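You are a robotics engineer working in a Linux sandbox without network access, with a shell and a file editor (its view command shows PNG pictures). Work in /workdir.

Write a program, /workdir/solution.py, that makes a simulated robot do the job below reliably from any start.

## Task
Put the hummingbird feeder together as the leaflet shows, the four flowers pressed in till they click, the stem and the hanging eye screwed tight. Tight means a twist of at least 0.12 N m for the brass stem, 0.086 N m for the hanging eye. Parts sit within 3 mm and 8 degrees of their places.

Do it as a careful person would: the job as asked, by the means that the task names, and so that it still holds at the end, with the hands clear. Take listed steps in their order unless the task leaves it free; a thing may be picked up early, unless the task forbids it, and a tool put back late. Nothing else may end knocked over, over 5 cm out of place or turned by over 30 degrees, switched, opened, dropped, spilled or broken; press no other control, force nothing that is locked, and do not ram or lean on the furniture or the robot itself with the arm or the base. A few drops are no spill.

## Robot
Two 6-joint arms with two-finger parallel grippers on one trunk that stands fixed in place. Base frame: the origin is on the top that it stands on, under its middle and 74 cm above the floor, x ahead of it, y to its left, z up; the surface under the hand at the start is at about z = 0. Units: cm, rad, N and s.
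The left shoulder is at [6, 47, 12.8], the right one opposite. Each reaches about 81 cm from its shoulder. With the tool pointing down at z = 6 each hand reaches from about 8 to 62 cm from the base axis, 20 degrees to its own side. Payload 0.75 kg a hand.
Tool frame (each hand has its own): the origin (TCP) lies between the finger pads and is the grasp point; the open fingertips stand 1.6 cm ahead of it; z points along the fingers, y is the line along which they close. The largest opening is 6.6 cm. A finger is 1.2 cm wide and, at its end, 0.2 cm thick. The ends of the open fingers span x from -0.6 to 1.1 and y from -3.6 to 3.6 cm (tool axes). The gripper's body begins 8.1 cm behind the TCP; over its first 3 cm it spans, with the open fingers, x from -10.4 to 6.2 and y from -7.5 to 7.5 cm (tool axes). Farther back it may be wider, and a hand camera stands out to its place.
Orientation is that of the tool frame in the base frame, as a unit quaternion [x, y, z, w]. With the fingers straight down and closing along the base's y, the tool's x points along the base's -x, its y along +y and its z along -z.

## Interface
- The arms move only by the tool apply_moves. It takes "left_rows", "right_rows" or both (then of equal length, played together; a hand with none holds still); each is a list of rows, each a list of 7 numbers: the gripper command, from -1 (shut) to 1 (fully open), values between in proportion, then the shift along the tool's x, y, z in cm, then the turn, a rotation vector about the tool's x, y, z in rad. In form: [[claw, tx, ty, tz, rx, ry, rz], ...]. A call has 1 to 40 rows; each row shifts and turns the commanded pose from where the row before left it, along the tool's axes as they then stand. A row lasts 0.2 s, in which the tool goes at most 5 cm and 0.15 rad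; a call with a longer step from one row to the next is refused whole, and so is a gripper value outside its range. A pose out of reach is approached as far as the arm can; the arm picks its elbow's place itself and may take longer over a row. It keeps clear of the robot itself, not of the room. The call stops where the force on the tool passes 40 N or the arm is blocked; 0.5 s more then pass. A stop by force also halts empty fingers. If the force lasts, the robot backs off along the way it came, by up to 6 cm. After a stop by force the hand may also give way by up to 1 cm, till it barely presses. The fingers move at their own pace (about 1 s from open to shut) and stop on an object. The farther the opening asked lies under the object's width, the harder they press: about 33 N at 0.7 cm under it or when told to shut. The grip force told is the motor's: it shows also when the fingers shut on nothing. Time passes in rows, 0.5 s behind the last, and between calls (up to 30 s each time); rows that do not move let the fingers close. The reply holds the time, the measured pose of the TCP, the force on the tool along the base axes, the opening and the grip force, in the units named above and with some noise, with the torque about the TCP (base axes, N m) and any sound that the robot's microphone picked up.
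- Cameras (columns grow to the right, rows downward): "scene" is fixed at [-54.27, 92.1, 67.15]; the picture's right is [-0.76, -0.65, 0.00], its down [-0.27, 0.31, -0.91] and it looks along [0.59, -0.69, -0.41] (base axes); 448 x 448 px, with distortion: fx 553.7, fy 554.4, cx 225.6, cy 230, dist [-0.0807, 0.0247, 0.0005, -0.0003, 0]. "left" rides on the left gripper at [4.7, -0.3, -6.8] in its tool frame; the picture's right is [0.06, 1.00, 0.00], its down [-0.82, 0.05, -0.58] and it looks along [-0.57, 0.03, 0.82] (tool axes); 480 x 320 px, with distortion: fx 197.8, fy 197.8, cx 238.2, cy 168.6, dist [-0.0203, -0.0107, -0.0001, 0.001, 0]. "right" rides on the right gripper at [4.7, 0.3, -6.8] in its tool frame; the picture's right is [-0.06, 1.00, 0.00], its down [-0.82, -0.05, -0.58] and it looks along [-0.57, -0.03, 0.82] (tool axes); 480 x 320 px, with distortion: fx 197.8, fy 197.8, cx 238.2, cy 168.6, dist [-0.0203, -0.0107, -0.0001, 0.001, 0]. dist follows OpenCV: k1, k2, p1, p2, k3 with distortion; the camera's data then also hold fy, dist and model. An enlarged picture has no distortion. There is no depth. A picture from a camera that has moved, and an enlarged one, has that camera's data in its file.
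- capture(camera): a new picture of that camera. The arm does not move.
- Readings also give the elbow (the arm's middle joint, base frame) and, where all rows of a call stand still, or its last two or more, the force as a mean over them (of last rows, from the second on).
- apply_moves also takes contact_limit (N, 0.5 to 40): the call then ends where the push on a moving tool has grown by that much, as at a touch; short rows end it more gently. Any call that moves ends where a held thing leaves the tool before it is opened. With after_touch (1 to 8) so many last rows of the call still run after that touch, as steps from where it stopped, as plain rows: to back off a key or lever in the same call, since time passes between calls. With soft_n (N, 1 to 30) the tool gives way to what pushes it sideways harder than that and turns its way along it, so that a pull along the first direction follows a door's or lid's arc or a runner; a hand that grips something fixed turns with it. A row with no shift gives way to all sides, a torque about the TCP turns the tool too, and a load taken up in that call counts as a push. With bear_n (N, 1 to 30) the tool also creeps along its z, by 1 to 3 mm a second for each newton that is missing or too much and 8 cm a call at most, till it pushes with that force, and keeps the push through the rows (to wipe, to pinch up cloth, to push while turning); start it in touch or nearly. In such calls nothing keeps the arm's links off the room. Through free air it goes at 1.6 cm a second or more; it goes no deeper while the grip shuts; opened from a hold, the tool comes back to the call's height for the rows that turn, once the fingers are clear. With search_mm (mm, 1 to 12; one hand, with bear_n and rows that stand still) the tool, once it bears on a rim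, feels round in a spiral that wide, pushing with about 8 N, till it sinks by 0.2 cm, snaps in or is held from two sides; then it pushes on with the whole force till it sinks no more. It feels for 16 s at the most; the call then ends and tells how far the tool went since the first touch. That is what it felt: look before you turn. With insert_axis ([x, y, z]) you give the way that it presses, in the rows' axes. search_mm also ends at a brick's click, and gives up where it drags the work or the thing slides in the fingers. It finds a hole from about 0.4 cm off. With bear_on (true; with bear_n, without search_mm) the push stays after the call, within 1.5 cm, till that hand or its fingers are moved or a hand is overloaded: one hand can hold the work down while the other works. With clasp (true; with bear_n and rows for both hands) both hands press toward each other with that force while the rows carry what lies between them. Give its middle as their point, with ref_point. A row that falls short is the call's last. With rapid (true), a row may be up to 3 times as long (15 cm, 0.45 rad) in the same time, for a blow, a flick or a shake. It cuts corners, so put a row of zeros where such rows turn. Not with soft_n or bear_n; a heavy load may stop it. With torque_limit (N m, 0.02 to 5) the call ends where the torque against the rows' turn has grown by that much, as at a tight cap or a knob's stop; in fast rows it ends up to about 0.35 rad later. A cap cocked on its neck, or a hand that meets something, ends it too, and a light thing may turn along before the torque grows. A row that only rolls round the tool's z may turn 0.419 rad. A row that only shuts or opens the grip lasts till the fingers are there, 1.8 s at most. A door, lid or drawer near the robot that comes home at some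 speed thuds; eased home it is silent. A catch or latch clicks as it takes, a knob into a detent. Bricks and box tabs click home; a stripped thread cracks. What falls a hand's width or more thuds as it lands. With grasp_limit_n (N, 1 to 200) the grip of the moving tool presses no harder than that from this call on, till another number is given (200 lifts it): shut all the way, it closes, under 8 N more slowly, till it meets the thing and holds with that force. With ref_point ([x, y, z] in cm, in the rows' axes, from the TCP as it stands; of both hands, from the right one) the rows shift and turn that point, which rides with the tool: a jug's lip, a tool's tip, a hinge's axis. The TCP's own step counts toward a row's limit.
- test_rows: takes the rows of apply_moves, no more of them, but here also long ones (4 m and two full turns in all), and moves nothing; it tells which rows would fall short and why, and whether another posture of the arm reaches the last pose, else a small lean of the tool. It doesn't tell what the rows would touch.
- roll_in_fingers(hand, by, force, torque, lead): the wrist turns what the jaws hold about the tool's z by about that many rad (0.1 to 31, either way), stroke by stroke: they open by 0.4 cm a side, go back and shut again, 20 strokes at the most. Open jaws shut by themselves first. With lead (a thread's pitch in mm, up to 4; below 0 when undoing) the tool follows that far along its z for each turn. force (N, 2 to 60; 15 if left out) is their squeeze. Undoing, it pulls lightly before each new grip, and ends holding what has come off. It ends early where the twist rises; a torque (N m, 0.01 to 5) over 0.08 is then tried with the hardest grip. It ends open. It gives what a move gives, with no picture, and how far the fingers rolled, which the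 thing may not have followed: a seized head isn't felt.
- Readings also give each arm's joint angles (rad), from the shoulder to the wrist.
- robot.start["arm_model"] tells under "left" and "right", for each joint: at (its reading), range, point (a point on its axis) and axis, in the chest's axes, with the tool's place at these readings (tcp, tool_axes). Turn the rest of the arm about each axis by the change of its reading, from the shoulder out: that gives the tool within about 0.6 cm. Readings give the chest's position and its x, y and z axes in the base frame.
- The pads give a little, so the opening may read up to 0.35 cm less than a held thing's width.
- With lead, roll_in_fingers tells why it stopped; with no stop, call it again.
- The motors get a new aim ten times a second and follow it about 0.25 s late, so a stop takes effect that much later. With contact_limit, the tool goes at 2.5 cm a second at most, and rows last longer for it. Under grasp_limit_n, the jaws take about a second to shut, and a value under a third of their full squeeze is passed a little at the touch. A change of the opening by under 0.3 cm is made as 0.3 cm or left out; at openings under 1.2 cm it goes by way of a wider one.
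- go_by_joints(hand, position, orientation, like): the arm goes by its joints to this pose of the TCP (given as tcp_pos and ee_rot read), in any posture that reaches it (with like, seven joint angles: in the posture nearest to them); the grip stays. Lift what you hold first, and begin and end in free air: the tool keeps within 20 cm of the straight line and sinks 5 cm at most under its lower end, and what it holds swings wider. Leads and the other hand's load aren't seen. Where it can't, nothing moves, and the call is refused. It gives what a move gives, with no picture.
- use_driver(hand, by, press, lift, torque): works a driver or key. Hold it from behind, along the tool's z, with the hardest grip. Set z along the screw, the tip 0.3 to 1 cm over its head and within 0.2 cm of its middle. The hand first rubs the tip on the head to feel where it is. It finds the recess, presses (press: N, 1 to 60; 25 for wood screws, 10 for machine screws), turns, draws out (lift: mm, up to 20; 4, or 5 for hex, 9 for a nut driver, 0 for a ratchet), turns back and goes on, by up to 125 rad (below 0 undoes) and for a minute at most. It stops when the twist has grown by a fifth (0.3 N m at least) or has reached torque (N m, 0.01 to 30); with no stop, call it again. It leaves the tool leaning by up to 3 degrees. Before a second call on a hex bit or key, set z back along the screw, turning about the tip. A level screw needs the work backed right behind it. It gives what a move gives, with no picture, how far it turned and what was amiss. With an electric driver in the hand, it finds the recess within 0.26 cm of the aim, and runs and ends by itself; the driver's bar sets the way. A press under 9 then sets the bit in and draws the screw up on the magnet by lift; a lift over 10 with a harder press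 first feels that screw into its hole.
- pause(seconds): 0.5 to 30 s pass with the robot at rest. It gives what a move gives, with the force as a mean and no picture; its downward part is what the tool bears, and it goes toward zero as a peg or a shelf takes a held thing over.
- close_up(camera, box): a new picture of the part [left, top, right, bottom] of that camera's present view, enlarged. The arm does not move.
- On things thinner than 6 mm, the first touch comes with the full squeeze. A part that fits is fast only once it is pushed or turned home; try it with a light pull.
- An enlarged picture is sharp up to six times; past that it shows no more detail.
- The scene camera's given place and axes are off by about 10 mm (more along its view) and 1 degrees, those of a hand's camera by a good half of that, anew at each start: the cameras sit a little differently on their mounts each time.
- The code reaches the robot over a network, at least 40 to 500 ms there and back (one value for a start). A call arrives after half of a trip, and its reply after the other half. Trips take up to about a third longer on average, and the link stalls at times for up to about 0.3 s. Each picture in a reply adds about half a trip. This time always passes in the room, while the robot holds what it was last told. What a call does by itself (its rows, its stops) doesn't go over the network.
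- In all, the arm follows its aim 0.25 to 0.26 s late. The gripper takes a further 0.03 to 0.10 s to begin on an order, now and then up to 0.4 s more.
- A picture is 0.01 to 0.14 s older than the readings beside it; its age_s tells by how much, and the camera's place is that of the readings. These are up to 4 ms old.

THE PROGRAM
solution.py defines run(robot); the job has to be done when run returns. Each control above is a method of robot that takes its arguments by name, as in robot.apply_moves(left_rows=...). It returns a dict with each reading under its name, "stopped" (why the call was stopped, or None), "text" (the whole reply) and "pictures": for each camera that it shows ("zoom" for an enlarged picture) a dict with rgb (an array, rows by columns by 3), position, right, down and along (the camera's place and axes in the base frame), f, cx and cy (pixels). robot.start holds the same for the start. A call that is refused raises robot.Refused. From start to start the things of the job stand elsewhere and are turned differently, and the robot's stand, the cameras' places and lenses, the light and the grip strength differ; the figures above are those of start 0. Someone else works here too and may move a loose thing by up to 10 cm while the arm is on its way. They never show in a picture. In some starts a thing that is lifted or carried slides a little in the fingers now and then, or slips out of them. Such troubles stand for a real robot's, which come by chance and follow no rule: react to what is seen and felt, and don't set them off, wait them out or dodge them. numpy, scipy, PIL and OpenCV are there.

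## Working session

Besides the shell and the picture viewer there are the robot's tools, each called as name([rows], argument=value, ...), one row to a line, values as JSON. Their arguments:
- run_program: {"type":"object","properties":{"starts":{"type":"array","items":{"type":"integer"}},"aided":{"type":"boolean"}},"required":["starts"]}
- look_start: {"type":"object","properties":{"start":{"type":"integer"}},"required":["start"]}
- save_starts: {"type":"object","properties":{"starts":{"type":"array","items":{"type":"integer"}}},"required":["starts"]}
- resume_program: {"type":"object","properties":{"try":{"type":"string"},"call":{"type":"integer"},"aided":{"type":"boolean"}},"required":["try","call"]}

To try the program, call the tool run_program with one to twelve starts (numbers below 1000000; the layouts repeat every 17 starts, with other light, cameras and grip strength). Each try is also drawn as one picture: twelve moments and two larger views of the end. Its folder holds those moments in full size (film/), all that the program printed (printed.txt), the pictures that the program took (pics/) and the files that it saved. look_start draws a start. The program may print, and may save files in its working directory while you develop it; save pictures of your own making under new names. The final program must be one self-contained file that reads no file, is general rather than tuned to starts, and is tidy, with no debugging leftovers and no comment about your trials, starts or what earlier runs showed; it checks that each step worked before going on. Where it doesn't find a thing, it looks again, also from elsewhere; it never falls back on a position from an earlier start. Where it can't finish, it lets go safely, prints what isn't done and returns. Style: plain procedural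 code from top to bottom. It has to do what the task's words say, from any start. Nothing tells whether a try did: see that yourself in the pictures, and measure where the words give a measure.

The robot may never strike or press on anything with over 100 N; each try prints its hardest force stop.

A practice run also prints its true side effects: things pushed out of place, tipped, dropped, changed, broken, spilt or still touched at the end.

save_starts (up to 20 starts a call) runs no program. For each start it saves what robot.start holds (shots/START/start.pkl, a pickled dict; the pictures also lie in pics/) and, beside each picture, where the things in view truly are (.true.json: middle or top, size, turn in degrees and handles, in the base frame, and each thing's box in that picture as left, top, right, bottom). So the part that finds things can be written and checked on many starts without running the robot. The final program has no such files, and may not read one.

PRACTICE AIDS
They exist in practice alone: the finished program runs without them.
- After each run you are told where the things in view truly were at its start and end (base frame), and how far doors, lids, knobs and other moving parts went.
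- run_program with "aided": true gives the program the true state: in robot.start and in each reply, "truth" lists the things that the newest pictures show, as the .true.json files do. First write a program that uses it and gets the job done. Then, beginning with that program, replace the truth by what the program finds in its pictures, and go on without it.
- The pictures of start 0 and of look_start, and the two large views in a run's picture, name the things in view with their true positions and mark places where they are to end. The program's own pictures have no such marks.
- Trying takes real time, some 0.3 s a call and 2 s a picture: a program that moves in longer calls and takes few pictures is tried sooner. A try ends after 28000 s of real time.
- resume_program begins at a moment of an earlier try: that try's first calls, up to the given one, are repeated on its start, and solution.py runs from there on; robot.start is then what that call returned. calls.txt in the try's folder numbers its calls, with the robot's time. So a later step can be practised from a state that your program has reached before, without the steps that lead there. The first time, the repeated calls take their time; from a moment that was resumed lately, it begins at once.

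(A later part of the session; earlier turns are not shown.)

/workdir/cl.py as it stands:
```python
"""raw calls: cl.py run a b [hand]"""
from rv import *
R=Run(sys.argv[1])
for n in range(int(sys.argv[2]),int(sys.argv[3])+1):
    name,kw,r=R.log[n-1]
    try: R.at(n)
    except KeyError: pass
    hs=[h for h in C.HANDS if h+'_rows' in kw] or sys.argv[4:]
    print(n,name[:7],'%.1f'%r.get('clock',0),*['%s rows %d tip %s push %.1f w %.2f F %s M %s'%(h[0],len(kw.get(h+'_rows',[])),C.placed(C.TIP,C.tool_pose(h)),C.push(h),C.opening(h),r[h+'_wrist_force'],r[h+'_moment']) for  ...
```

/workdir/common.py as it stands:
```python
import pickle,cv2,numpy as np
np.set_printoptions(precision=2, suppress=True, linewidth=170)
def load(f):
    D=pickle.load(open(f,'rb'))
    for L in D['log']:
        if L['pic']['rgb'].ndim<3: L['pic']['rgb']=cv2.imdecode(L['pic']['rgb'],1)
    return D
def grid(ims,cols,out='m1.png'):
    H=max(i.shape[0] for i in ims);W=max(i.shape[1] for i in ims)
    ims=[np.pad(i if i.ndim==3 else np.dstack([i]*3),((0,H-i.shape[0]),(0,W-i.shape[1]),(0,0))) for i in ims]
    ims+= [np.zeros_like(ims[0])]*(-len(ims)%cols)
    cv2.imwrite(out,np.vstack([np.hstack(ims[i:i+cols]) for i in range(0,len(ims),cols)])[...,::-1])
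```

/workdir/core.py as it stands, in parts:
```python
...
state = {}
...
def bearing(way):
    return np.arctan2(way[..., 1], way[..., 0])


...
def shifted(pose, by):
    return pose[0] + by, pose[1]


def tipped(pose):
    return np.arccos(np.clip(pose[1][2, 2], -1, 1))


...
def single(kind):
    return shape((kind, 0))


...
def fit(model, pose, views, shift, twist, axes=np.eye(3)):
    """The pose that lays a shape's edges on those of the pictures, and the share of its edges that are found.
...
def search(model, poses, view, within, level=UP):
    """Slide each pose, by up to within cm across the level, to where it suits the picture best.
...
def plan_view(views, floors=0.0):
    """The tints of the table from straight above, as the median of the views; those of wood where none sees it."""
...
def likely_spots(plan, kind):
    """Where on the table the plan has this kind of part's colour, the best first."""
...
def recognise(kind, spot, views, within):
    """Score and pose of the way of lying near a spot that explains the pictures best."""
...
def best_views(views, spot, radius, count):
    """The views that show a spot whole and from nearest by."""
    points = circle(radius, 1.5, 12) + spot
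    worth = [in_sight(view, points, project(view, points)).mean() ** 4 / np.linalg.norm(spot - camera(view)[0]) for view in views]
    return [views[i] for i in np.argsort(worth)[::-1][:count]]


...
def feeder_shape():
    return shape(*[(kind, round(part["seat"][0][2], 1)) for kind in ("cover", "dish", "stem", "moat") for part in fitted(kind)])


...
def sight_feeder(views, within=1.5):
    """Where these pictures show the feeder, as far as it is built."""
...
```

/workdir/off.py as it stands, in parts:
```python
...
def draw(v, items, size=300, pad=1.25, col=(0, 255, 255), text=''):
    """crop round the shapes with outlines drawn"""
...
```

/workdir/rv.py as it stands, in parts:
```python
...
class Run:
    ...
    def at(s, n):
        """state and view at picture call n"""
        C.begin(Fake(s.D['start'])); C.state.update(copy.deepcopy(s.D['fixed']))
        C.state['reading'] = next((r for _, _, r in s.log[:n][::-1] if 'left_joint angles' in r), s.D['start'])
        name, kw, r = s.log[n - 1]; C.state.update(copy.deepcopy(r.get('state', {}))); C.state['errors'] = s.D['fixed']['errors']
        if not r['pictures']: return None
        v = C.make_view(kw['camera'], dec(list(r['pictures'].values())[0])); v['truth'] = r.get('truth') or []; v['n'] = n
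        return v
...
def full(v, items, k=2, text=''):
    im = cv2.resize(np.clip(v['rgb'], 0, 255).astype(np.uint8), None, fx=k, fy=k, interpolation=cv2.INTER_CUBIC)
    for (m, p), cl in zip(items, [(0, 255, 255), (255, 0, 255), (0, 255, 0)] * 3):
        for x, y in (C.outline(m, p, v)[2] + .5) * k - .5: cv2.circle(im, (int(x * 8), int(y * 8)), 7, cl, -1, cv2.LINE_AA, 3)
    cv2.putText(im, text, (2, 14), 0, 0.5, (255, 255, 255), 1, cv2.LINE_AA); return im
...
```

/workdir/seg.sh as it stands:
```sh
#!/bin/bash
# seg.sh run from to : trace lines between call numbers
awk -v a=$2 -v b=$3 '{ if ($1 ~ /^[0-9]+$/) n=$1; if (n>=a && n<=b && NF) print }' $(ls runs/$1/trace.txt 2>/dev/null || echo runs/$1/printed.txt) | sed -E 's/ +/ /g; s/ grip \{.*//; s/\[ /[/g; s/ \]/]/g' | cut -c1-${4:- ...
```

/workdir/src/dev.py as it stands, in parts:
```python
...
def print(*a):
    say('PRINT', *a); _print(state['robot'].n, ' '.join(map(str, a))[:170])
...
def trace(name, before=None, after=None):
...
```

```bash
cd /workdir; grep -n "take_stock\|look_around:" runs/055_start30/trace.txt | cut -c1-220; ./seg.sh 055_start30 198 210 135; ./seg.sh 055_start30 320 336 135; ./seg.sh 055_start30 388 400 135; echo --- 32; ./seg.sh 055_start32 985 1010 150; python3 cl.py 055_start32 1000 1008 -b | cut -c1-230
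```

```text
1:  52   123  take_stock: cover0[18 20] dish1[32 -3] moat1[  4 -24] stem0[ 30 -26] flower0[ 33 -16] flower48[ 37 -41] flower0[ 44 -21] flower0[ 39 -17] eye0[ 19 -15]
51: 264   491  look_around: cover0[20  0] dish0[20  0] flower0[22 -4] moat180[  4 -23] stem0[ 30 -26] flower180[ 38 -27] flower47[ 36 -41] flower0[ 44 -21] eye1[ 19 -15]
75: 392   761  look_around: cover0[20  0] dish0[20  0] flower0[22 -4] flower0[16 -3] moat180[  4 -24] stem1[ 30 -26] flower180[ 38 -27] flower46[ 37 -41] eye0[ 19 -15]
82: 457   949  look_around: cover0[20  0] dish0[20  0] flower0[22 -4] flower0[16 -3] moat180[  4 -23] stem0[ 30 -26] flower180[ 38 -27] flower50[ 37 -41] eye0[ 19 -15]
89: 523  1140  look_around: cover0[20  0] dish0[20  0] flower0[22 -4] flower0[16 -3] moat180[  4 -23] stem0[ 30 -26] flower179[ 38 -27] flower47[ 37 -41] eye0[ 19 -15]
96: 588  1330  look_around: cover0[20  0] dish0[20  0] flower0[22 -4] flower0[16 -3] moat1[  4 -24] stem0[ 30 -26] flower180[ 38 -27] flower46[ 37 -41] eye1[ 19 -15]
 198 344 heard: snap
 199 346 sink: False gap 1.01 R tip [21.88 -4.43 4.58] push 12.3 w 0.00
 201 348 set_flower =====
 201 348 take flower
 207 358 PRINT Setback: the flower is not where it was
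 207 358 free_hands =====
 322 595 heard: snap
 323 597 sink: False gap 0.98 R tip [15.76 -2.58 4.55] push 10.6 w 0.00
 327 601 set_flower =====
 327 601 take flower
 334 620 PRINT Setback: the flower is not where it was
 334 620 free_hands =====
 392 761 sight_feeder: 0.68 cover [19.71 -0.25 3.28] t1 | true t0 err [0.91 0.15 -0.22] lean [0.01 0.01]
 392 761 look_around: cover0[20 0] dish0[20 0] flower0[22 -4] flower0[16 -3] moat180[4 -24] stem1[30 -26] flower180[38 -27] flower46[37
 392 761 set_flower =====
 392 761 take flower
 398 805 PRINT Setback: the flower is not where it was
 398 805 free_hands =====
--- 32
 987 1500 sink: False gap 1.42 R tip [18.71 -4.61 3.41] push 17.5 w 0.00
 990 1501 sight_held: 0.75 eye [23.32 0.18 21.21] t1 | true t2 err [-0.08 0.08 -0.09] held [0.37 -0.01 1.72] ax [0.04 -0.]
 990 1501 sight_feeder: 0.61 cover [21.97 -0.42 3.26] t0 | true t0 err [0.17 0.18 -0.24] lean [0.01 0.]
 990 1501 aim: move [1.41 0.09 -3.05] true [1.74 0.16 -2.8]
1006 1520 stopped: stopped in row 2 (right hand): the force on the tool passed its limit at 40 N (the reading
1006 1521 PRINT Setback: the left arm was stopped: stopped in row 2 (right hand): the force on the tool passed its limit at 40 N (the readings are fro
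1006 1521 free_hands =====
1000 apply_m 1514.3 l rows 2 tip [22.07 -0.2  17.68] push 2.5 w 1.74 F [-0.7, 2.1, 3.0] M [0.34, 0.21, -0.05] r rows 0 tip [18.74 -4.5   3.38] push 16.6 w 0.00 F [-1.2, -3.4, 17.5] M [0.05, -0.05, -0.09] 
1001 apply_m 1515.4 l rows 2 tip [22.11 -0.25 17.26] push -3.4 w 1.74 F [-4.1, 12.7, -5.0] M [-0.04, 0.05, -0.04] r rows 0 tip [18.74 -4.5   3.38] push 17.1 w 0.00 F [-1.1, -4.2, 18.1] M [0.04, -0.09, -0.1] 
1002 apply_m 1516.5 l rows 2 tip [22.04 -0.27 17.16] push 1.8 w 1.74 F [-2.4, 4.9, 1.6] M [0.24, -0.03, -0.02] r rows 0 tip [18.75 -4.48  3.41] push 17.5 w 0.00 F [-0.8, -2.2, 18.2] M [0.04, -0.06, -0.12] 
1003 apply_m 1517.5 l rows 2 tip [22.09 -0.29 16.73] push -1.3 w 1.74 F [-3.6, 11.3, -2.5] M [0.03, 0.11, -0.02] r rows 0 tip [18.75 -4.48  3.41] push 16.0 w 0.00 F [-0.3, -4.1, 16.9] M [0.06, -0.08, -0.1] 
1004 apply_m 1518.6 l rows 2 tip [22.16 -0.31 16.46] push -3.2 w 1.74 F [-5.1, 15.1, -5.5] M [-0.33, -0.05, 0.01] r rows 0 tip [18.75 -4.47  3.41] push 17.6 w 0.00 F [-1.0, -2.3, 18.1] M [0.12, -0.06, -0.08] 
1005 apply_m 1519.7 l rows 2 tip [22.13 -0.29 16.34] push 3.7 w 1.74 F [2.3, -3.8, 4.9] M [0.31, 0.24, -0.08] r rows 0 tip [18.75 -4.47  3.41] push 17.5 w 0.00 F [-0.6, -2.6, 18.2] M [0.05, -0.05, -0.11] 
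1006 apply_m 1520.8 l rows 2 tip [22.3  -0.25 16.05] push 5.7 w 1.74 F [6.4, -14.4, 8.1] M [0.38, 0.23, -0.03] r rows 0 tip [18.85 -4.41  3.46] push 1.4 w 0.00 F [0.4, 2.9, 1.1] M [-0.07, 0.04, -0.14] stopped in row 2 (right hand)
1007 apply_m 1522.2 l rows 4 tip [21.99 -0.13 20.56] push -5.4 w 1.74 F [-7.1, 17.7, -9.7] M [-0.31, -0.21, 0.03] r rows 0 tip [18.87 -4.28  3.97] push 2.4 w 0.00 F [0.5, -0.2, 2.6] M [-0.04, -0.16, -0.01] 
1008 apply_m 1524.1 l rows 0 tip [22.01 -0.14 20.59] push -4.9 w 1.74 F [-6.0, 14.9, -8.5] M [-0.27, -0.17, 0.02] r rows 6 tip [17.78 -5.78 10.2 ] push -7.8 w 0.00 F [2.1, 0.6, -8.6] M [0.24, 0.1, 0.27] 
```

```bash
cd /workdir; cat off.py | head -50; cat > q12.py <<'E'
from rv import *
run=sys.argv[1]; R=Run(run); V=[]
pics=[i+1 for i,(n,kw,r) in enumerate(R.log) if n=='capture'][:22] if len(sys.argv)<3 else [i+1 for i,(n,kw,r) in enumerate(R.log[:int(sys.argv[2])]) if n=='capture'][-22:]
for n in pics: V.append(R.at(n))
C.state['parts']=[]
plan,count=C.plan_view(V)
im=np.dstack([np.clip(plan[k]*s+128,0,255) for k,s in ((0,150),(1,150),(2,60))]).astype(np.uint8)
ims=[]
for kind in ('flower','eye'):
    for spot in C.likely_spots(plan,kind)[:8]:
        vs=C.best_views(V,spot,2.5,4); out=[]
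        for k in ('flower','eye'):
            sc,p=C.recognise(k,spot,vs,1.65); out.append('%s %.2f t%.0f'%(k,sc,np.degrees(C.tipped(p))))
        print(kind,spot[:2],*out)
        if kind=='flower': ims.append(draw(vs[0],[(C.single('eye'),p)],300,text=str(spot[:2])))
print(C.state['wood'])
grid(ims,4)
E
python3 q12.py 055_start30
```

```text
"""offline helpers: load a run's log and rebuild views"""
import pickle, cv2, numpy as np, glob, importlib, sys
import core as C
np.set_printoptions(precision=2, suppress=True, linewidth=170)
def path(s): return glob.glob('runs/03[01]_start%d/log.pkl' % s)[0]
class Fake:
    def __init__(s, st): s.start = st
def dec(p): return dict(p, rgb=cv2.imdecode(p['rgb'], 1)[..., ::-1].copy())
def load(f):
    D = pickle.load(open(f, 'rb'))
    C.begin(Fake(D['start']))
    views = []; truth = {}; last = None
    for n, (name, kw, r) in enumerate(D['log']):
        if 'left_joint angles' in r: C.state['reading'] = r
        for c, p in r['pictures'].items():
            h = kw.get('camera')
            if h in C.HANDS:
                p = dec(p); v = C.make_view(h, p); v['n'] = n + 1; v['truth'] = r.get('truth'); v['next'] = next((q['truth'] for _, _, q in D['log'][n + 1:n + 2] if q.get('truth')), []); views.append(v)
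        for t in r.get('truth') or []: truth[(t['name'], tuple(t['centre']))] = t
    return D, views, list(truth.values())

def tpose(t, kind):
    """true pose from a truth record (upright or simple cases)"""
    c = np.array(t['centre'], float); R = C.about(2, np.radians(t['yaw'])) @ C.about(0, np.radians(t['tilt']))
    return c - R @ (C.UP * C.LENGTH[kind] / 2), R
def draw(v, items, size=300, pad=1.25, col=(0, 255, 255), text=''):
    """crop round the shapes with outlines drawn"""
    P = [C.outline(m, p, v)[2] for m, p in items]; A = np.vstack(P)
    if len(A) < 3: return np.zeros((size, size, 3), np.uint8)
    c = (A.min(0) + A.max(0)) / 2; r = max(np.ptp(A, axis=0).max() / 2 * pad, 8); k = size / 2 / r
    M = np.array([[k, 0, size / 2 - k * c[0]], [0, k, size / 2 - k * c[1]]])
    im = cv2.warpAffine(np.clip(v['rgb'], 0, 255).astype(np.uint8), M, (size, size), flags=cv2.INTER_CUBIC)
    im = (255 * (im / 255.) ** 0.75).astype(np.uint8)
    for Q, cl in zip(P, [col, (255, 0, 255), (0, 255, 0), (255, 255, 255)] * 5):
        for x, y in Q @ M[:, :2].T + M[:, 2]: cv2.circle(im, (int(x * 8), int(y * 8)), 6, cl, -1, cv2.LINE_AA, 3)
    cv2.putText(im, text, (2, 11), 0, 0.38, (255, 255, 255), 1, cv2.LINE_AA)
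    return im
flower [ 44.5 -21. ] flower 0.95 t0 eye 0.66 t0
flower [ 39. -17.] flower 0.89 t0 eye 0.55 t0
flower [ 30.5 -27. ] flower 0.59 t179 eye 0.54 t0
flower [ 32.75 -15.75] flower 1.01 t0 eye 0.57 t0
flower [ 19.25 -15.25] flower 0.79 t0 eye 0.69 t0
flower [ 36.5  -40.25] flower 0.96 t48 eye 1.09 t99
eye [ 44.5 -21. ] flower 0.95 t0 eye 0.66 t0
eye [ 39. -17.] flower 0.89 t0 eye 0.55 t0
eye [ 32.75 -15.75] flower 1.01 t0 eye 0.57 t0
eye [ 30.5 -27. ] flower 0.59 t179 eye 0.54 t0
eye [ 36.25 -40.25] flower 0.96 t48 eye 1.09 t100
eye [ 19.25 -15.25] flower 0.79 t0 eye 0.69 t0
eye [  6.25 -22.  ] flower 0.29 t56 eye 0.38 t86
eye [ 65.75 -50.75] flower 0.16 t42 eye 0.27 t86
{'left': array([0.21, 0.37, 5.48], dtype=float32), 'right': array([0.19, 0.36, 5.45], dtype=float32)}
```

View /workdir/m1.png

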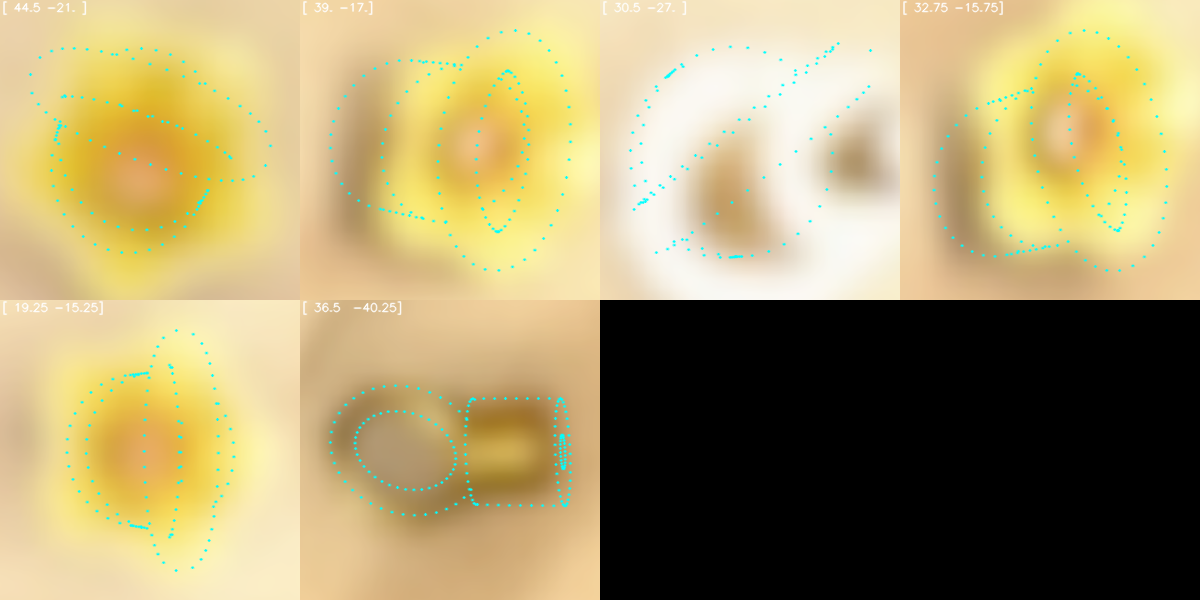

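```bash
cd /workdir; echo --33; ./seg.sh 055_start33 52 145 125; echo --31; ./seg.sh 055_start31 150 262 125 | grep -v sink; echo --34; grep "take_stock\|look_around:" runs/055_start34/trace.txt runs/055_start43/trace.txt | cut -c18-230;  ./seg.sh 055_start34 345 392 125
```

```text
--33
 52 127 take_stock: cover0[4 24] dish0[15 -2] moat0[22 -17] stem0[14 -19] flower0[26 -39] flower0[25 -33] flower0[-7 -26] flo
 52 127 set_dish =====
 52 127 choose_site: [18.5 -0.5 0.]
 52 127 take dish
 56 167 identify: left 1.14 dish [15.61 -2.09 3.03] t1 | true t0 err [0.01 0.21 0.03]
 58 169 sight_standing: 0.48 dish [15.61 -2.1 3.1] t2 | true t0 err [0.01 0.2 0.1]
 65 177 sink: True gap -0.13 L tip [15.62 -1.99 2.42] push 0.7 w 4.39
 68 180 PRINT While lifting: the dish is not to be seen in the fingers
 87 199 sink: True gap 0.06 L tip [15.47 -2.05 2.48] push 4.8 w 1.69
 94 208 identify: left 1.14 dish [15.56 -2.11 3.03] t1 | true t0 err [0.06 0.19 0.03]
 96 210 sight_standing: 0.47 dish [15.51 -2.06 3.] t1 | true t0 err [0.01 0.24 0.]
 101 216 sink: True gap 0.03 L tip [15.59 -1.9 2.49] push -2.1 w 4.39
 104 218 PRINT While lifting: the dish is not to be seen in the fingers
 118 232 sink: True gap 0.01 L tip [15.71 -1.81 2.5] push -3.5 w 1.69
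 125 241 identify: left 1.10 dish [15.78 -1.92 3.] t1 | true t0 err [-0.02 0.28 -0.]
 127 243 sight_standing: 0.46 dish [15.8 -1.91 3.05] t1 | true t0 err [-0. 0.29 0.05]
 134 250 sink: True gap -0.20 L tip [15.79 -1.7 2.29] push -2.7 w 4.39
 137 253 sight_held: 0.33 dish [15.97 -2.31 6.42] t5 | true t4 err [0.07 0.29 0.12] held [0.1 0. 3.68] ax [0.03 0.]
 137 253 take: L tip [15.91 -2.26 5.61] push -3.3 w 1.69 True skew -0.03 foot [0.1 0. 3.68]
 137 253 put_down dish
--31
 152 339 put_down: eye [39.91 -29.51 2.15] t0 | true t0 err [-0.29 0.49 -0.05]
 152 339 take dish
 158 355 identify: left 1.13 dish [27.21 7.43 2.99] t1 | true t0 err [0.21 -0.27 -0.01]
 160 357 sight_standing: 0.48 dish [27.17 7.47 3.12] t2 | true t0 err [0.17 -0.23 0.12]
 170 367 sight_held: 0.39 dish [27.27 6.91 5.95] t8 | true t4 err [0.07 -0.09 0.15] held [0.02 -0.06 3.71] ax [0.07 -0.]
 170 367 take: L tip [27.32 6.97 5.17] push -2.3 w 1.68 True skew -0.07 foot [0.02 -0.06 3.71]
 170 367 put_down dish
 186 390 put_down: dish [17.47 2.75 2.95] t0 | true t0 err [0.17 -0.25 -0.05]
 186 390 fit_cover =====
 186 390 take cover
 191 402 PRINT Setback: the cover is not where it was
 191 402 free_hands =====
 196 411 look_around =====
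 248 536 look_around: cover0[22 27] dish1[17 3] moat1[41 -13] stem0[25 -11] flower0[35 -24] flower1[3 -24] flower0[6 -17] flo
 248 536 set_dish =====
 248 536 choose_site: [20. 3. 0.]
 248 536 take dish
 252 563 identify: right 1.14 dish [17.39 2.9 2.9] t1 | true t0 err [0.09 -0.1 -0.1]
 254 565 sight_standing: 0.52 dish [17.4 2.84 3.03] t2 | true t0 err [0.1 -0.16 0.03]
--34
trace.txt:  52   127  take_stock: cover1[32 34] dish1[33  8] moat179[15  8] stem1[ 30 -11] flower0[ 39 -20] flower0[36 -9] flower179[ 30 -30] flower0[14 -4] eye95[ 18 -27]
trace.txt: 114   303  look_around: cover1[32 34] dish1[33  8] moat179[15  8] stem1[ 30 -11] flower0[ 39 -20] flower179[ 30 -30] flower0[36 -9] flower51[ 6 -7] eye93[ 18 -27]
trace.txt: 449   910  look_around: cover0[17  1] dish0[17  1] flower0[18 -3] moat1[ 5 18] stem1[ 30 -11] flower0[36 -9] flower179[ 30 -30] flower180[19 20] eye90[ 18 -27]
trace.txt:  52   130  take_stock: cover0[37 40] dish1[32 15] moat1[46 -4] stem0[36 -6] flower0[44  5] flower0[  7 -26] flower0[ 24 -26] flower0[21  0] eye96[ 18 -19]
trace.txt: 791  1286  look_around: cover0[18 -1] dish0[18 -1] stem0[18 -1] flower0[23  0] flower0[13 -1] flower0[18 -6] flower0[17  4] moat0[45  3] eye100[ 18 -19]
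 346 698 sight_held: 0.80 flower [39.12 -19.25 3.93] t4 | true t0 err [1.02 0.55 2.83] held [0.19 0.01 2.62] ax [-0. 0.02]
 346 698 take: R tip [39.15 -19.36 3.9] push -2.7 w 2.66 True skew 0.00 foot [0.19 0.01 2.62]
 346 698 enter flower
 352 709 sight_held: 0.76 flower [16.25 -2.22 6.33] t1 | true t117 err [-0.75 -20.62 4.53] held [0.22 0.02 2.6] ax [-0. 0.03]
 352 709 sight_feeder: 0.73 cover [17.31 1.51 3.2] t1 | true t0 err [-14.19 -32.69 1.8] lean [-0. 0.01]
 352 709 aim: move [1.54 0.14 -2.23] true z 3.80
 361 721 sink: True gap -0.17 R tip [17.49 -3.33 3.53] push -1.4 w 2.66
 363 723 press_flower =====
 369 730 sight_feeder: 0.69 cover [17.37 1.52 3.14] t1 | true t0 err [-14.13 -32.68 1.74] lean [0. 0.01]
 369 730 sight_standing: 0.86 flower [17.44 -3.22 3.4] t0 | true t117 err [0.44 -21.62 1.6]
 378 740 heard: snap
 380 743 sink: False gap 0.96 R tip [17.51 -3.21 4.36] push 13.8 w 0.00
 384 747 set_flower =====
 384 747 take flower
 391 768 PRINT Setback: the flower is not where it was
 391 768 free_hands =====
```

```bash
cd /workdir; python3 rv.py 055_start33 68 104 055_start31 191 055_start34 57
```

```text
(no output)
```

View /workdir/m1.png

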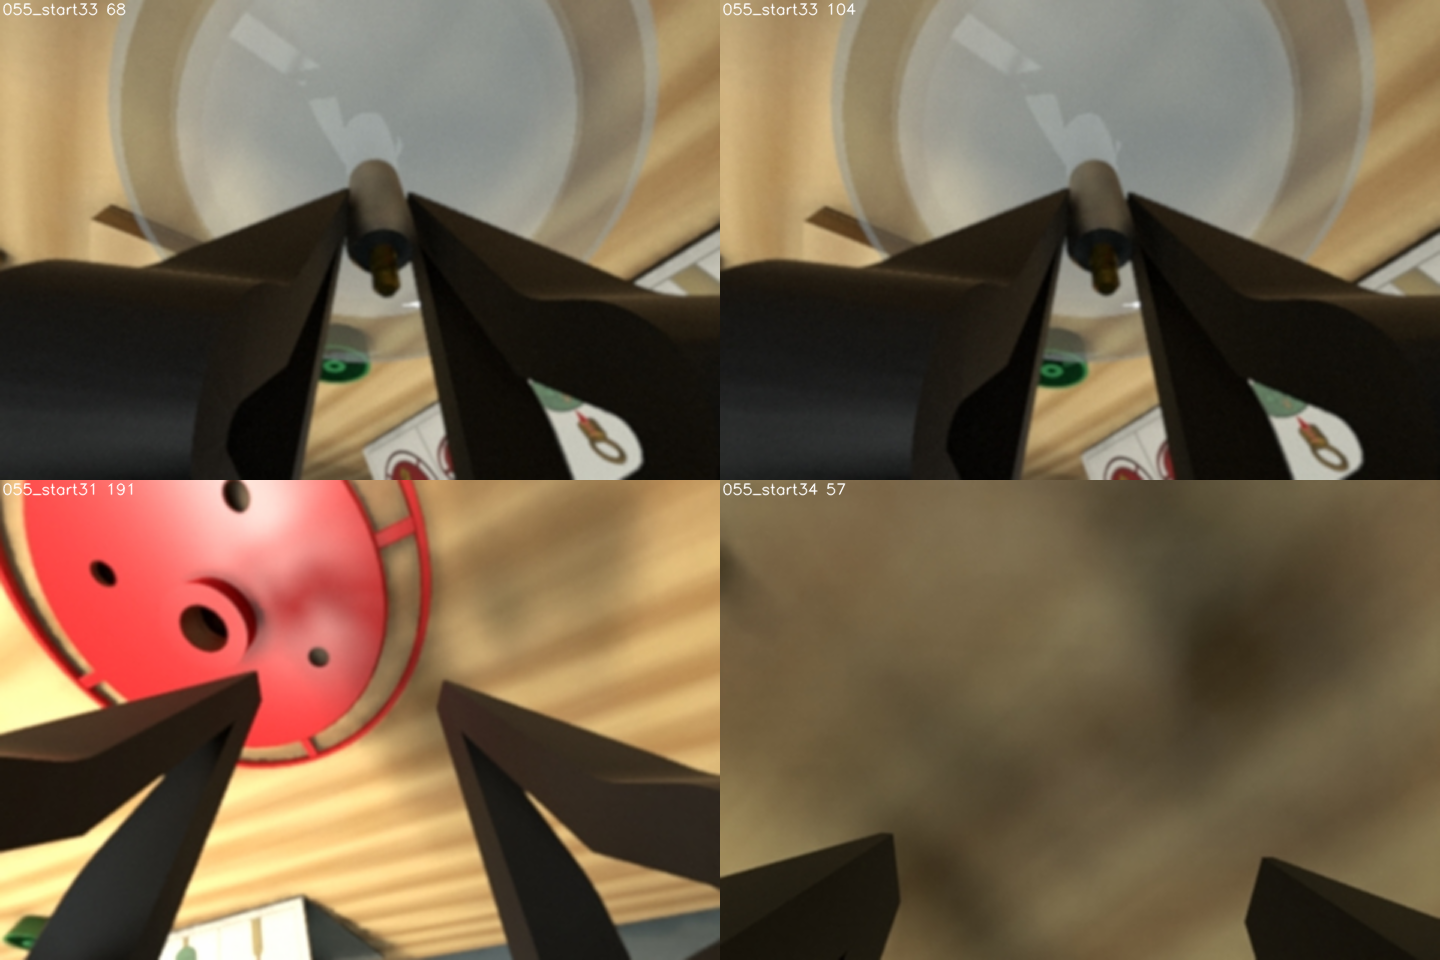

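```bash
cd /workdir; cat > q13.py <<'E'
import re,glob,sys,numpy as np,collections
S=collections.defaultdict(list)
for f in sorted(sum([glob.glob('runs/%s_*/trace.txt'%r) for r in sys.argv[1:]],[])):
    for l in open(f):
        m=re.search(r'^\s*(\d+).*?(sight_\w+|identify): (?:left |right )?(\d\.\d+) (\w+)',l)
        if m: S[m[2],m[4]].append((float(m[3]),f[5:-10].replace('_start','/')+'@'+m[1]))
for k in sorted(S):
    v=sorted(S[k]); print(*k,len(v),'med %.2f'%v[len(v)//2][0],*['%.2f %s'%x for x in v[:4]])
E
python3 q13.py 035 046 054 055
```

```text
identify cover 39 med 1.30 0.95 055/42@56 0.96 055/33@160 1.01 054/23@89 1.01 054/25@56
identify dish 40 med 1.14 1.02 055/30@56 1.05 035/0@199 1.05 055/32@92 1.06 055/41@102
identify eye 94 med 1.53 1.26 055/43@858 1.27 055/36@820 1.28 035/14@112 1.28 055/32@57
identify flower 191 med 1.62 0.83 046/10@486 0.83 055/34@171 0.94 055/34@177 0.96 055/34@184
identify moat 49 med 1.47 0.87 035/14@847 0.88 035/14@835 1.25 035/14@859 1.25 055/32@849
identify stem 36 med 1.70 1.49 054/19@707 1.58 046/6@428 1.58 055/43@462 1.59 054/26@469
sight_across cover 38 med 0.73 0.65 046/8@76 0.66 035/3@110 0.67 046/10@195 0.68 046/4@151
sight_feeder cover 725 med 0.65 0.32 054/23@681 0.34 054/27@736 0.34 054/27@805 0.35 054/27@772
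sight_feeder dish 38 med 0.68 0.53 055/30@114 0.57 035/3@110 0.57 046/8@76 0.62 054/20@112
sight_held cover 76 med 0.56 0.46 035/1@113 0.48 055/33@176 0.49 035/0@248 0.49 035/0@255
sight_held dish 36 med 0.43 0.33 035/0@209 0.33 055/33@137 0.34 055/34@235 0.36 046/5@93
sight_held eye 166 med 0.71 0.46 035/14@126 0.46 055/31@135 0.49 055/43@875 0.51 054/24@872
sight_held flower 358 med 0.77 0.33 055/34@202 0.47 055/31@73 0.52 035/11@438 0.53 035/11@417
sight_held moat 75 med 0.77 0.63 054/20@670 0.67 055/34@1074 0.69 035/3@593 0.70 035/0@988
sight_held stem 84 med 0.71 0.53 054/25@538 0.56 054/20@402 0.59 046/8@550 0.60 035/3@394
sight_standing cover 39 med 0.63 0.49 046/12@167 0.53 035/1@95 0.53 055/33@162 0.56 055/34@262
sight_standing dish 40 med 0.51 0.39 055/32@94 0.41 035/0@201 0.41 055/30@58 0.43 055/41@104
sight_standing eye 578 med 0.79 0.58 055/31@124 0.60 035/14@115 0.60 035/15@1041 0.61 035/15@987
sight_standing flower 329 med 0.85 0.35 055/34@187 0.52 055/31@61 0.55 035/11@398 0.61 035/14@61
sight_standing moat 75 med 0.83 0.75 054/18@726 0.76 054/20@706 0.76 055/34@1059 0.77 055/34@1099
sight_standing stem 353 med 0.77 0.48 035/15@543 0.52 035/15@606 0.52 035/15@645 0.52 054/20@517
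```

```bash
cd /workdir; ./seg.sh 055_start34 165 225 140; ./seg.sh 054_start23 675 700 140;  python3 rv.py 055_start34 171 187 202 054_start23 681
```

```text
 171 420 identify: right 0.83 flower [5.19 -6.67 1.66] t86 | true t114 err [-0.51 0.53 -0.14]
 177 438 identify: right 0.94 flower [6.41 -6.87 1.01] t52 | true t114 err [0.71 0.33 -0.79]
 184 466 identify: left 0.96 flower [6.49 -7.13 1.53] t91 | true t114 err [0.79 0.07 -0.27]
 187 471 sight_standing: 0.35 flower [6.7 -7.12 1.5] t92 | true t114 err [1. 0.08 -0.3]
 198 484 sink: True gap 0.01 L tip [5.62 -7.41 1.16] push 1.9 w 4.71
 202 486 sight_held: 0.33 flower [6.83 -7.58 4.71] t94 | true t114 err [1.03 0.12 -0.29] held [1.27 0.03 -0.53] ax [-0.59 -0.04]
 202 486 take: L tip [5.78 -7.98 4.19] push -1.0 w 2.70 False skew 2.51 foot [1.27 0.03 -0.53]
 202 486 put_down flower
 215 518 sink: False gap 1.01 L tip [18.11 19.13 0.92] push 9.9 w 2.70
 219 523 put_down: flower [17.57 18.16 0.92] t53 | true t117 err [0.57 -0.24 -0.88]
 219 523 take dish
 225 540 identify: left 1.12 dish [33.15 7.78 2.87] t1 | true t0 err [0.85 -0.12 -0.13]
 676 1021 swing_round -0.24
 680 1026 bear: 22 L tip [22.01 4.06 3.62] push 21.6 w 0.00
 681 1026 sight_feeder: 0.32 cover [20.64 0.7 3.38] t0 | true t0 err [0.94 0.8 -0.02] lean [0. -0.]
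 691 1039 sink: True gap 0.06 R tip [20.94 1.08 5.4] push 1.9 w 4.59
 693 1041 twist: 0.07 R tip [21. 1.04 5.4] push 0.3 w 2.39 other 20
 694 1042 twist: 0.04 R tip [21.16 1.01 5.41] push -0.7 w 2.32 other 21
 695 1044 twist: 0.16 R tip [21.14 0.98 5.4] push -0.3 w 2.31 other 20
 696 1044 twist: -0.02 R tip [21.29 0.99 5.41] push 0.6 w 2.27 other 19
 697 1046 twist: 0.00 R tip [21.44 0.9 5.43] push -0.0 w 2.20 other 20
 699 1048 swing_round: False
 699 1048 swing_round -0.23
```

View /workdir/m1.png

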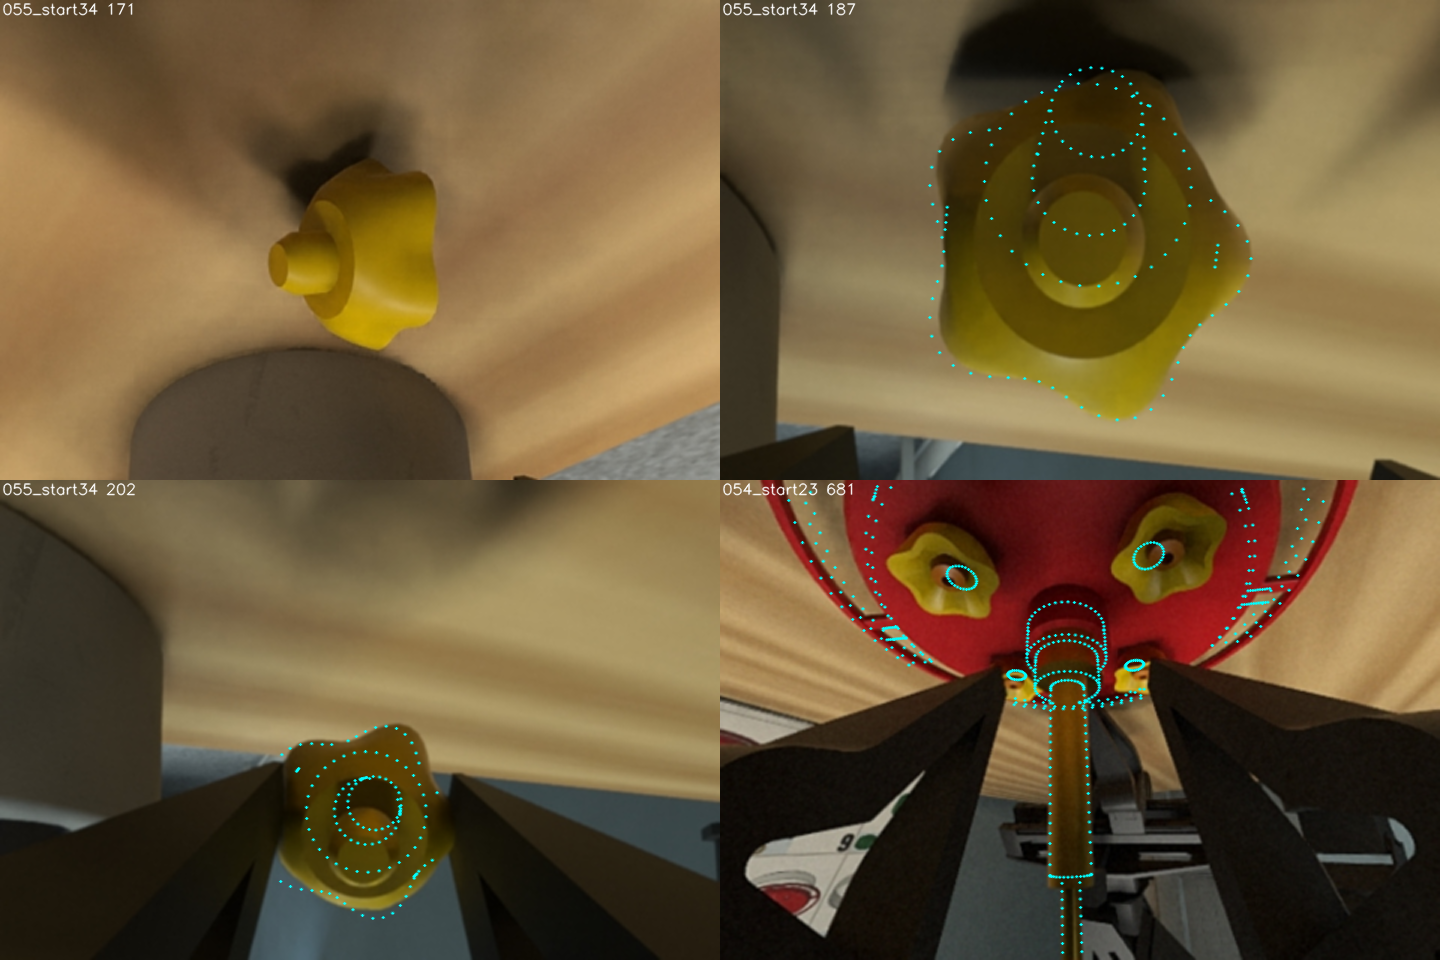

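```bash
cd /workdir; ./seg.sh 054_start23 660 682 140; grep -h "sight_feeder: 0\.[34]" runs/0[345][456]_*/trace.txt | wc -l;  grep "sight_feeder: 0\.[34]" runs/035_*/trace.txt runs/046_*/trace.txt runs/05[45]_*/trace.txt | grep -v 054_start27 | sed -E 's/ +/ /g; s/runs.//; s/.trace.txt//' | cut -c1-130; cat > q14.py <<'E'
from rv import *
R=Run(sys.argv[1]); v=R.at(int(sys.argv[2])); st=C.state
T=[t for t in v['truth'] if 'cover' in t['name']][0]['centre']; print('prior',st['feeder'][0],'true',T)
m=C.feeder_shape(); H=np.outer(range(-2,3),C.UP)
f=C.search(m,[C.shifted(st['feeder'],0.3*b) for b in H],v,1.5)
for s,p in f: print('%.3f'%s,p[0],'fit',*(lambda r:(r[0][0],round(r[1],2)))(C.fit(m,p,[v],[1,1,.3],[.015,.015,.1])))
r=C.fit(m,st['feeder'],[v],[1,1,.3],[.015,.015,.1]); print(r[0][0],r[1], C.search(m,[r[0]],v,0)[0][0])
E
python3 q14.py 054_start23 681
```

```text
 663 997 stopped: stopped in row 2 (right hand): the torque grew by the amount asked; the commanded pose is 
 663 998 roll: q5 -2.23 Mz -0.17 R tip [19.96 0.02 10.05] push 2.8 w 1.29 other 1
 669 1004 tighten_stem =====
 672 1007 sight_feeder: 0.74 cover [19.86 -0.13 3.64] t1 | true t0 err [0.26 -0.23 0.24] lean [0.02 -0.]
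 676 1021 swing_round -0.24
 680 1026 bear: 22 L tip [22.01 4.06 3.62] push 21.6 w 0.00
 681 1026 sight_feeder: 0.32 cover [20.64 0.7 3.38] t0 | true t0 err [0.94 0.8 -0.02] lean [0. -0.]
21
035_start15: 501 764 sight_feeder: 0.47 cover [21.83 0.98 3.01] t0 | true t0 err [ 0.33 0.28 -0.49] lean [ 0.01 -0. ]
035_start15: 519 784 sight_feeder: 0.38 cover [21.89 0.89 3.14] t0 | true t0 err [ 0.39 0.29 -0.26] lean [ 0.01 -0.01]
035_start15: 536 803 sight_feeder: 0.42 cover [21.73 0.73 3.17] t0 | true t0 err [ 0.23 0.33 -0.33] lean [ 0. -0.]
046_start8: 836 1278 sight_feeder: 0.43 cover [22.18 2.01 3.51] t1 | true t0 err [-0.42 0.01 0.01] lean [-0. -0.01]
054_start18: 642 1102 sight_feeder: 0.42 cover [19.81 1.84 3.73] t1 | true t0 err [ 0.01 -0.16 0.33] lean [0. 0.02]
054_start20: 620 998 sight_feeder: 0.47 cover [19.99 -1.19 3.5 ] t1 | true t0 err [-0.31 0.11 0.1 ] lean [0. 0.02]
054_start23: 681 1026 sight_feeder: 0.32 cover [20.64 0.7 3.38] t0 | true t0 err [ 0.94 0.8 -0.02] lean [ 0. -0.]
054_start23: 701 1050 sight_feeder: 0.43 cover [20.36 0.38 3.59] t1 | true t0 err [0.86 0.58 0.19] lean [0.01 0.01]
055_start31: 624 1113 sight_feeder: 0.44 cover [19.82 2.22 3.4 ] t1 | true t0 err [ 0.02 -0.18 -0.1 ] lean [-0.01 0.01]
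prior [19.8  -0.13  0.  ] true [19.7, -0.1, 3.4]
0.432 [19.81 -0.49  0.3 ] fit [19.84 -0.42  0.3 ] 0.46
0.350 [20.15  0.01  0.  ] fit [20.   -0.12  0.11] 0.51
0.316 [19.97  0.12 -0.3 ] fit [20.    0.17 -0.28] 0.27
0.263 [19.64 -0.73  0.6 ] fit [19.73 -0.71  0.58] 0.39
0.260 [20.69  0.79 -0.6 ] fit [20.71  0.77 -0.58] 0.31
[19.81 -0.2   0.12] 0.3795392493285686 0.33146102003474437
```

```bash
cd /workdir; cat > q14.py <<'E'
from rv import *
R=Run(sys.argv[1]); ims=[]
for n in map(int,sys.argv[2:]):
    v=R.at(n); st=C.state
    T=[t for t in v['truth'] if 'cover' in t['name']][0]; print('prior',st['feeder'][0],'%.0f'%np.degrees(C.bearing(st['feeder'][1][:,0])),'true',T['centre'],T['yaw'],T['tilt'])
    l0=C.locate
    def loc(*a):
        r=l0(*a); print('  loc',r[0][0],round(r[1],2),r[0][1][:2,2],'%.0f'%np.degrees(C.bearing(r[0][1][:,0]))); return r
    C.locate=loc; p0=st['feeder']; p=C.sight_feeder([v]); C.locate=l0
    m=C.feeder_shape()
    for tw in (.015,.04):
        q=p0
        for _ in range(3): q,s=C.fit(m,q,[v],[1,1,.3],[tw,tw,.1])
        print('  loose',tw,q[0],round(s,2),q[1][:2,2])
    ims+= [full(v,[(m,p)],1.5),full(v,[(m,q)],1.5)]
grid(ims,2)
E
python3 q14.py 054_start23 681 701
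```

```text
prior [19.8  -0.13  0.  ] 19 true [19.7, -0.1, 3.4] 19.0 0
  loc [20.37  0.66 -0.27] 0.33 [-0. -0.] 19
  loc [20.71  0.76  0.09] 0.34 [-0.   -0.01] 11
  loose 0.015 [19.85 -0.25  0.15] 0.4 [-0.    0.01]
  loose 0.04 [19.85 -0.26  0.15] 0.4 [-0.    0.02]
prior [20.63  0.71 -0.  ] 19 true [19.5, -0.2, 3.4] 17.0 0
  loc [20.04 -0.15  0.55] 0.4 [0. 0.] 19
  loc [19.77 -0.47  0.43] 0.5 [ 0. -0.] 18
  loose 0.015 [20.56  0.62  0.12] 0.41 [0.   0.02]
  loose 0.04 [20.55  0.62  0.12] 0.41 [0.01 0.02]
```

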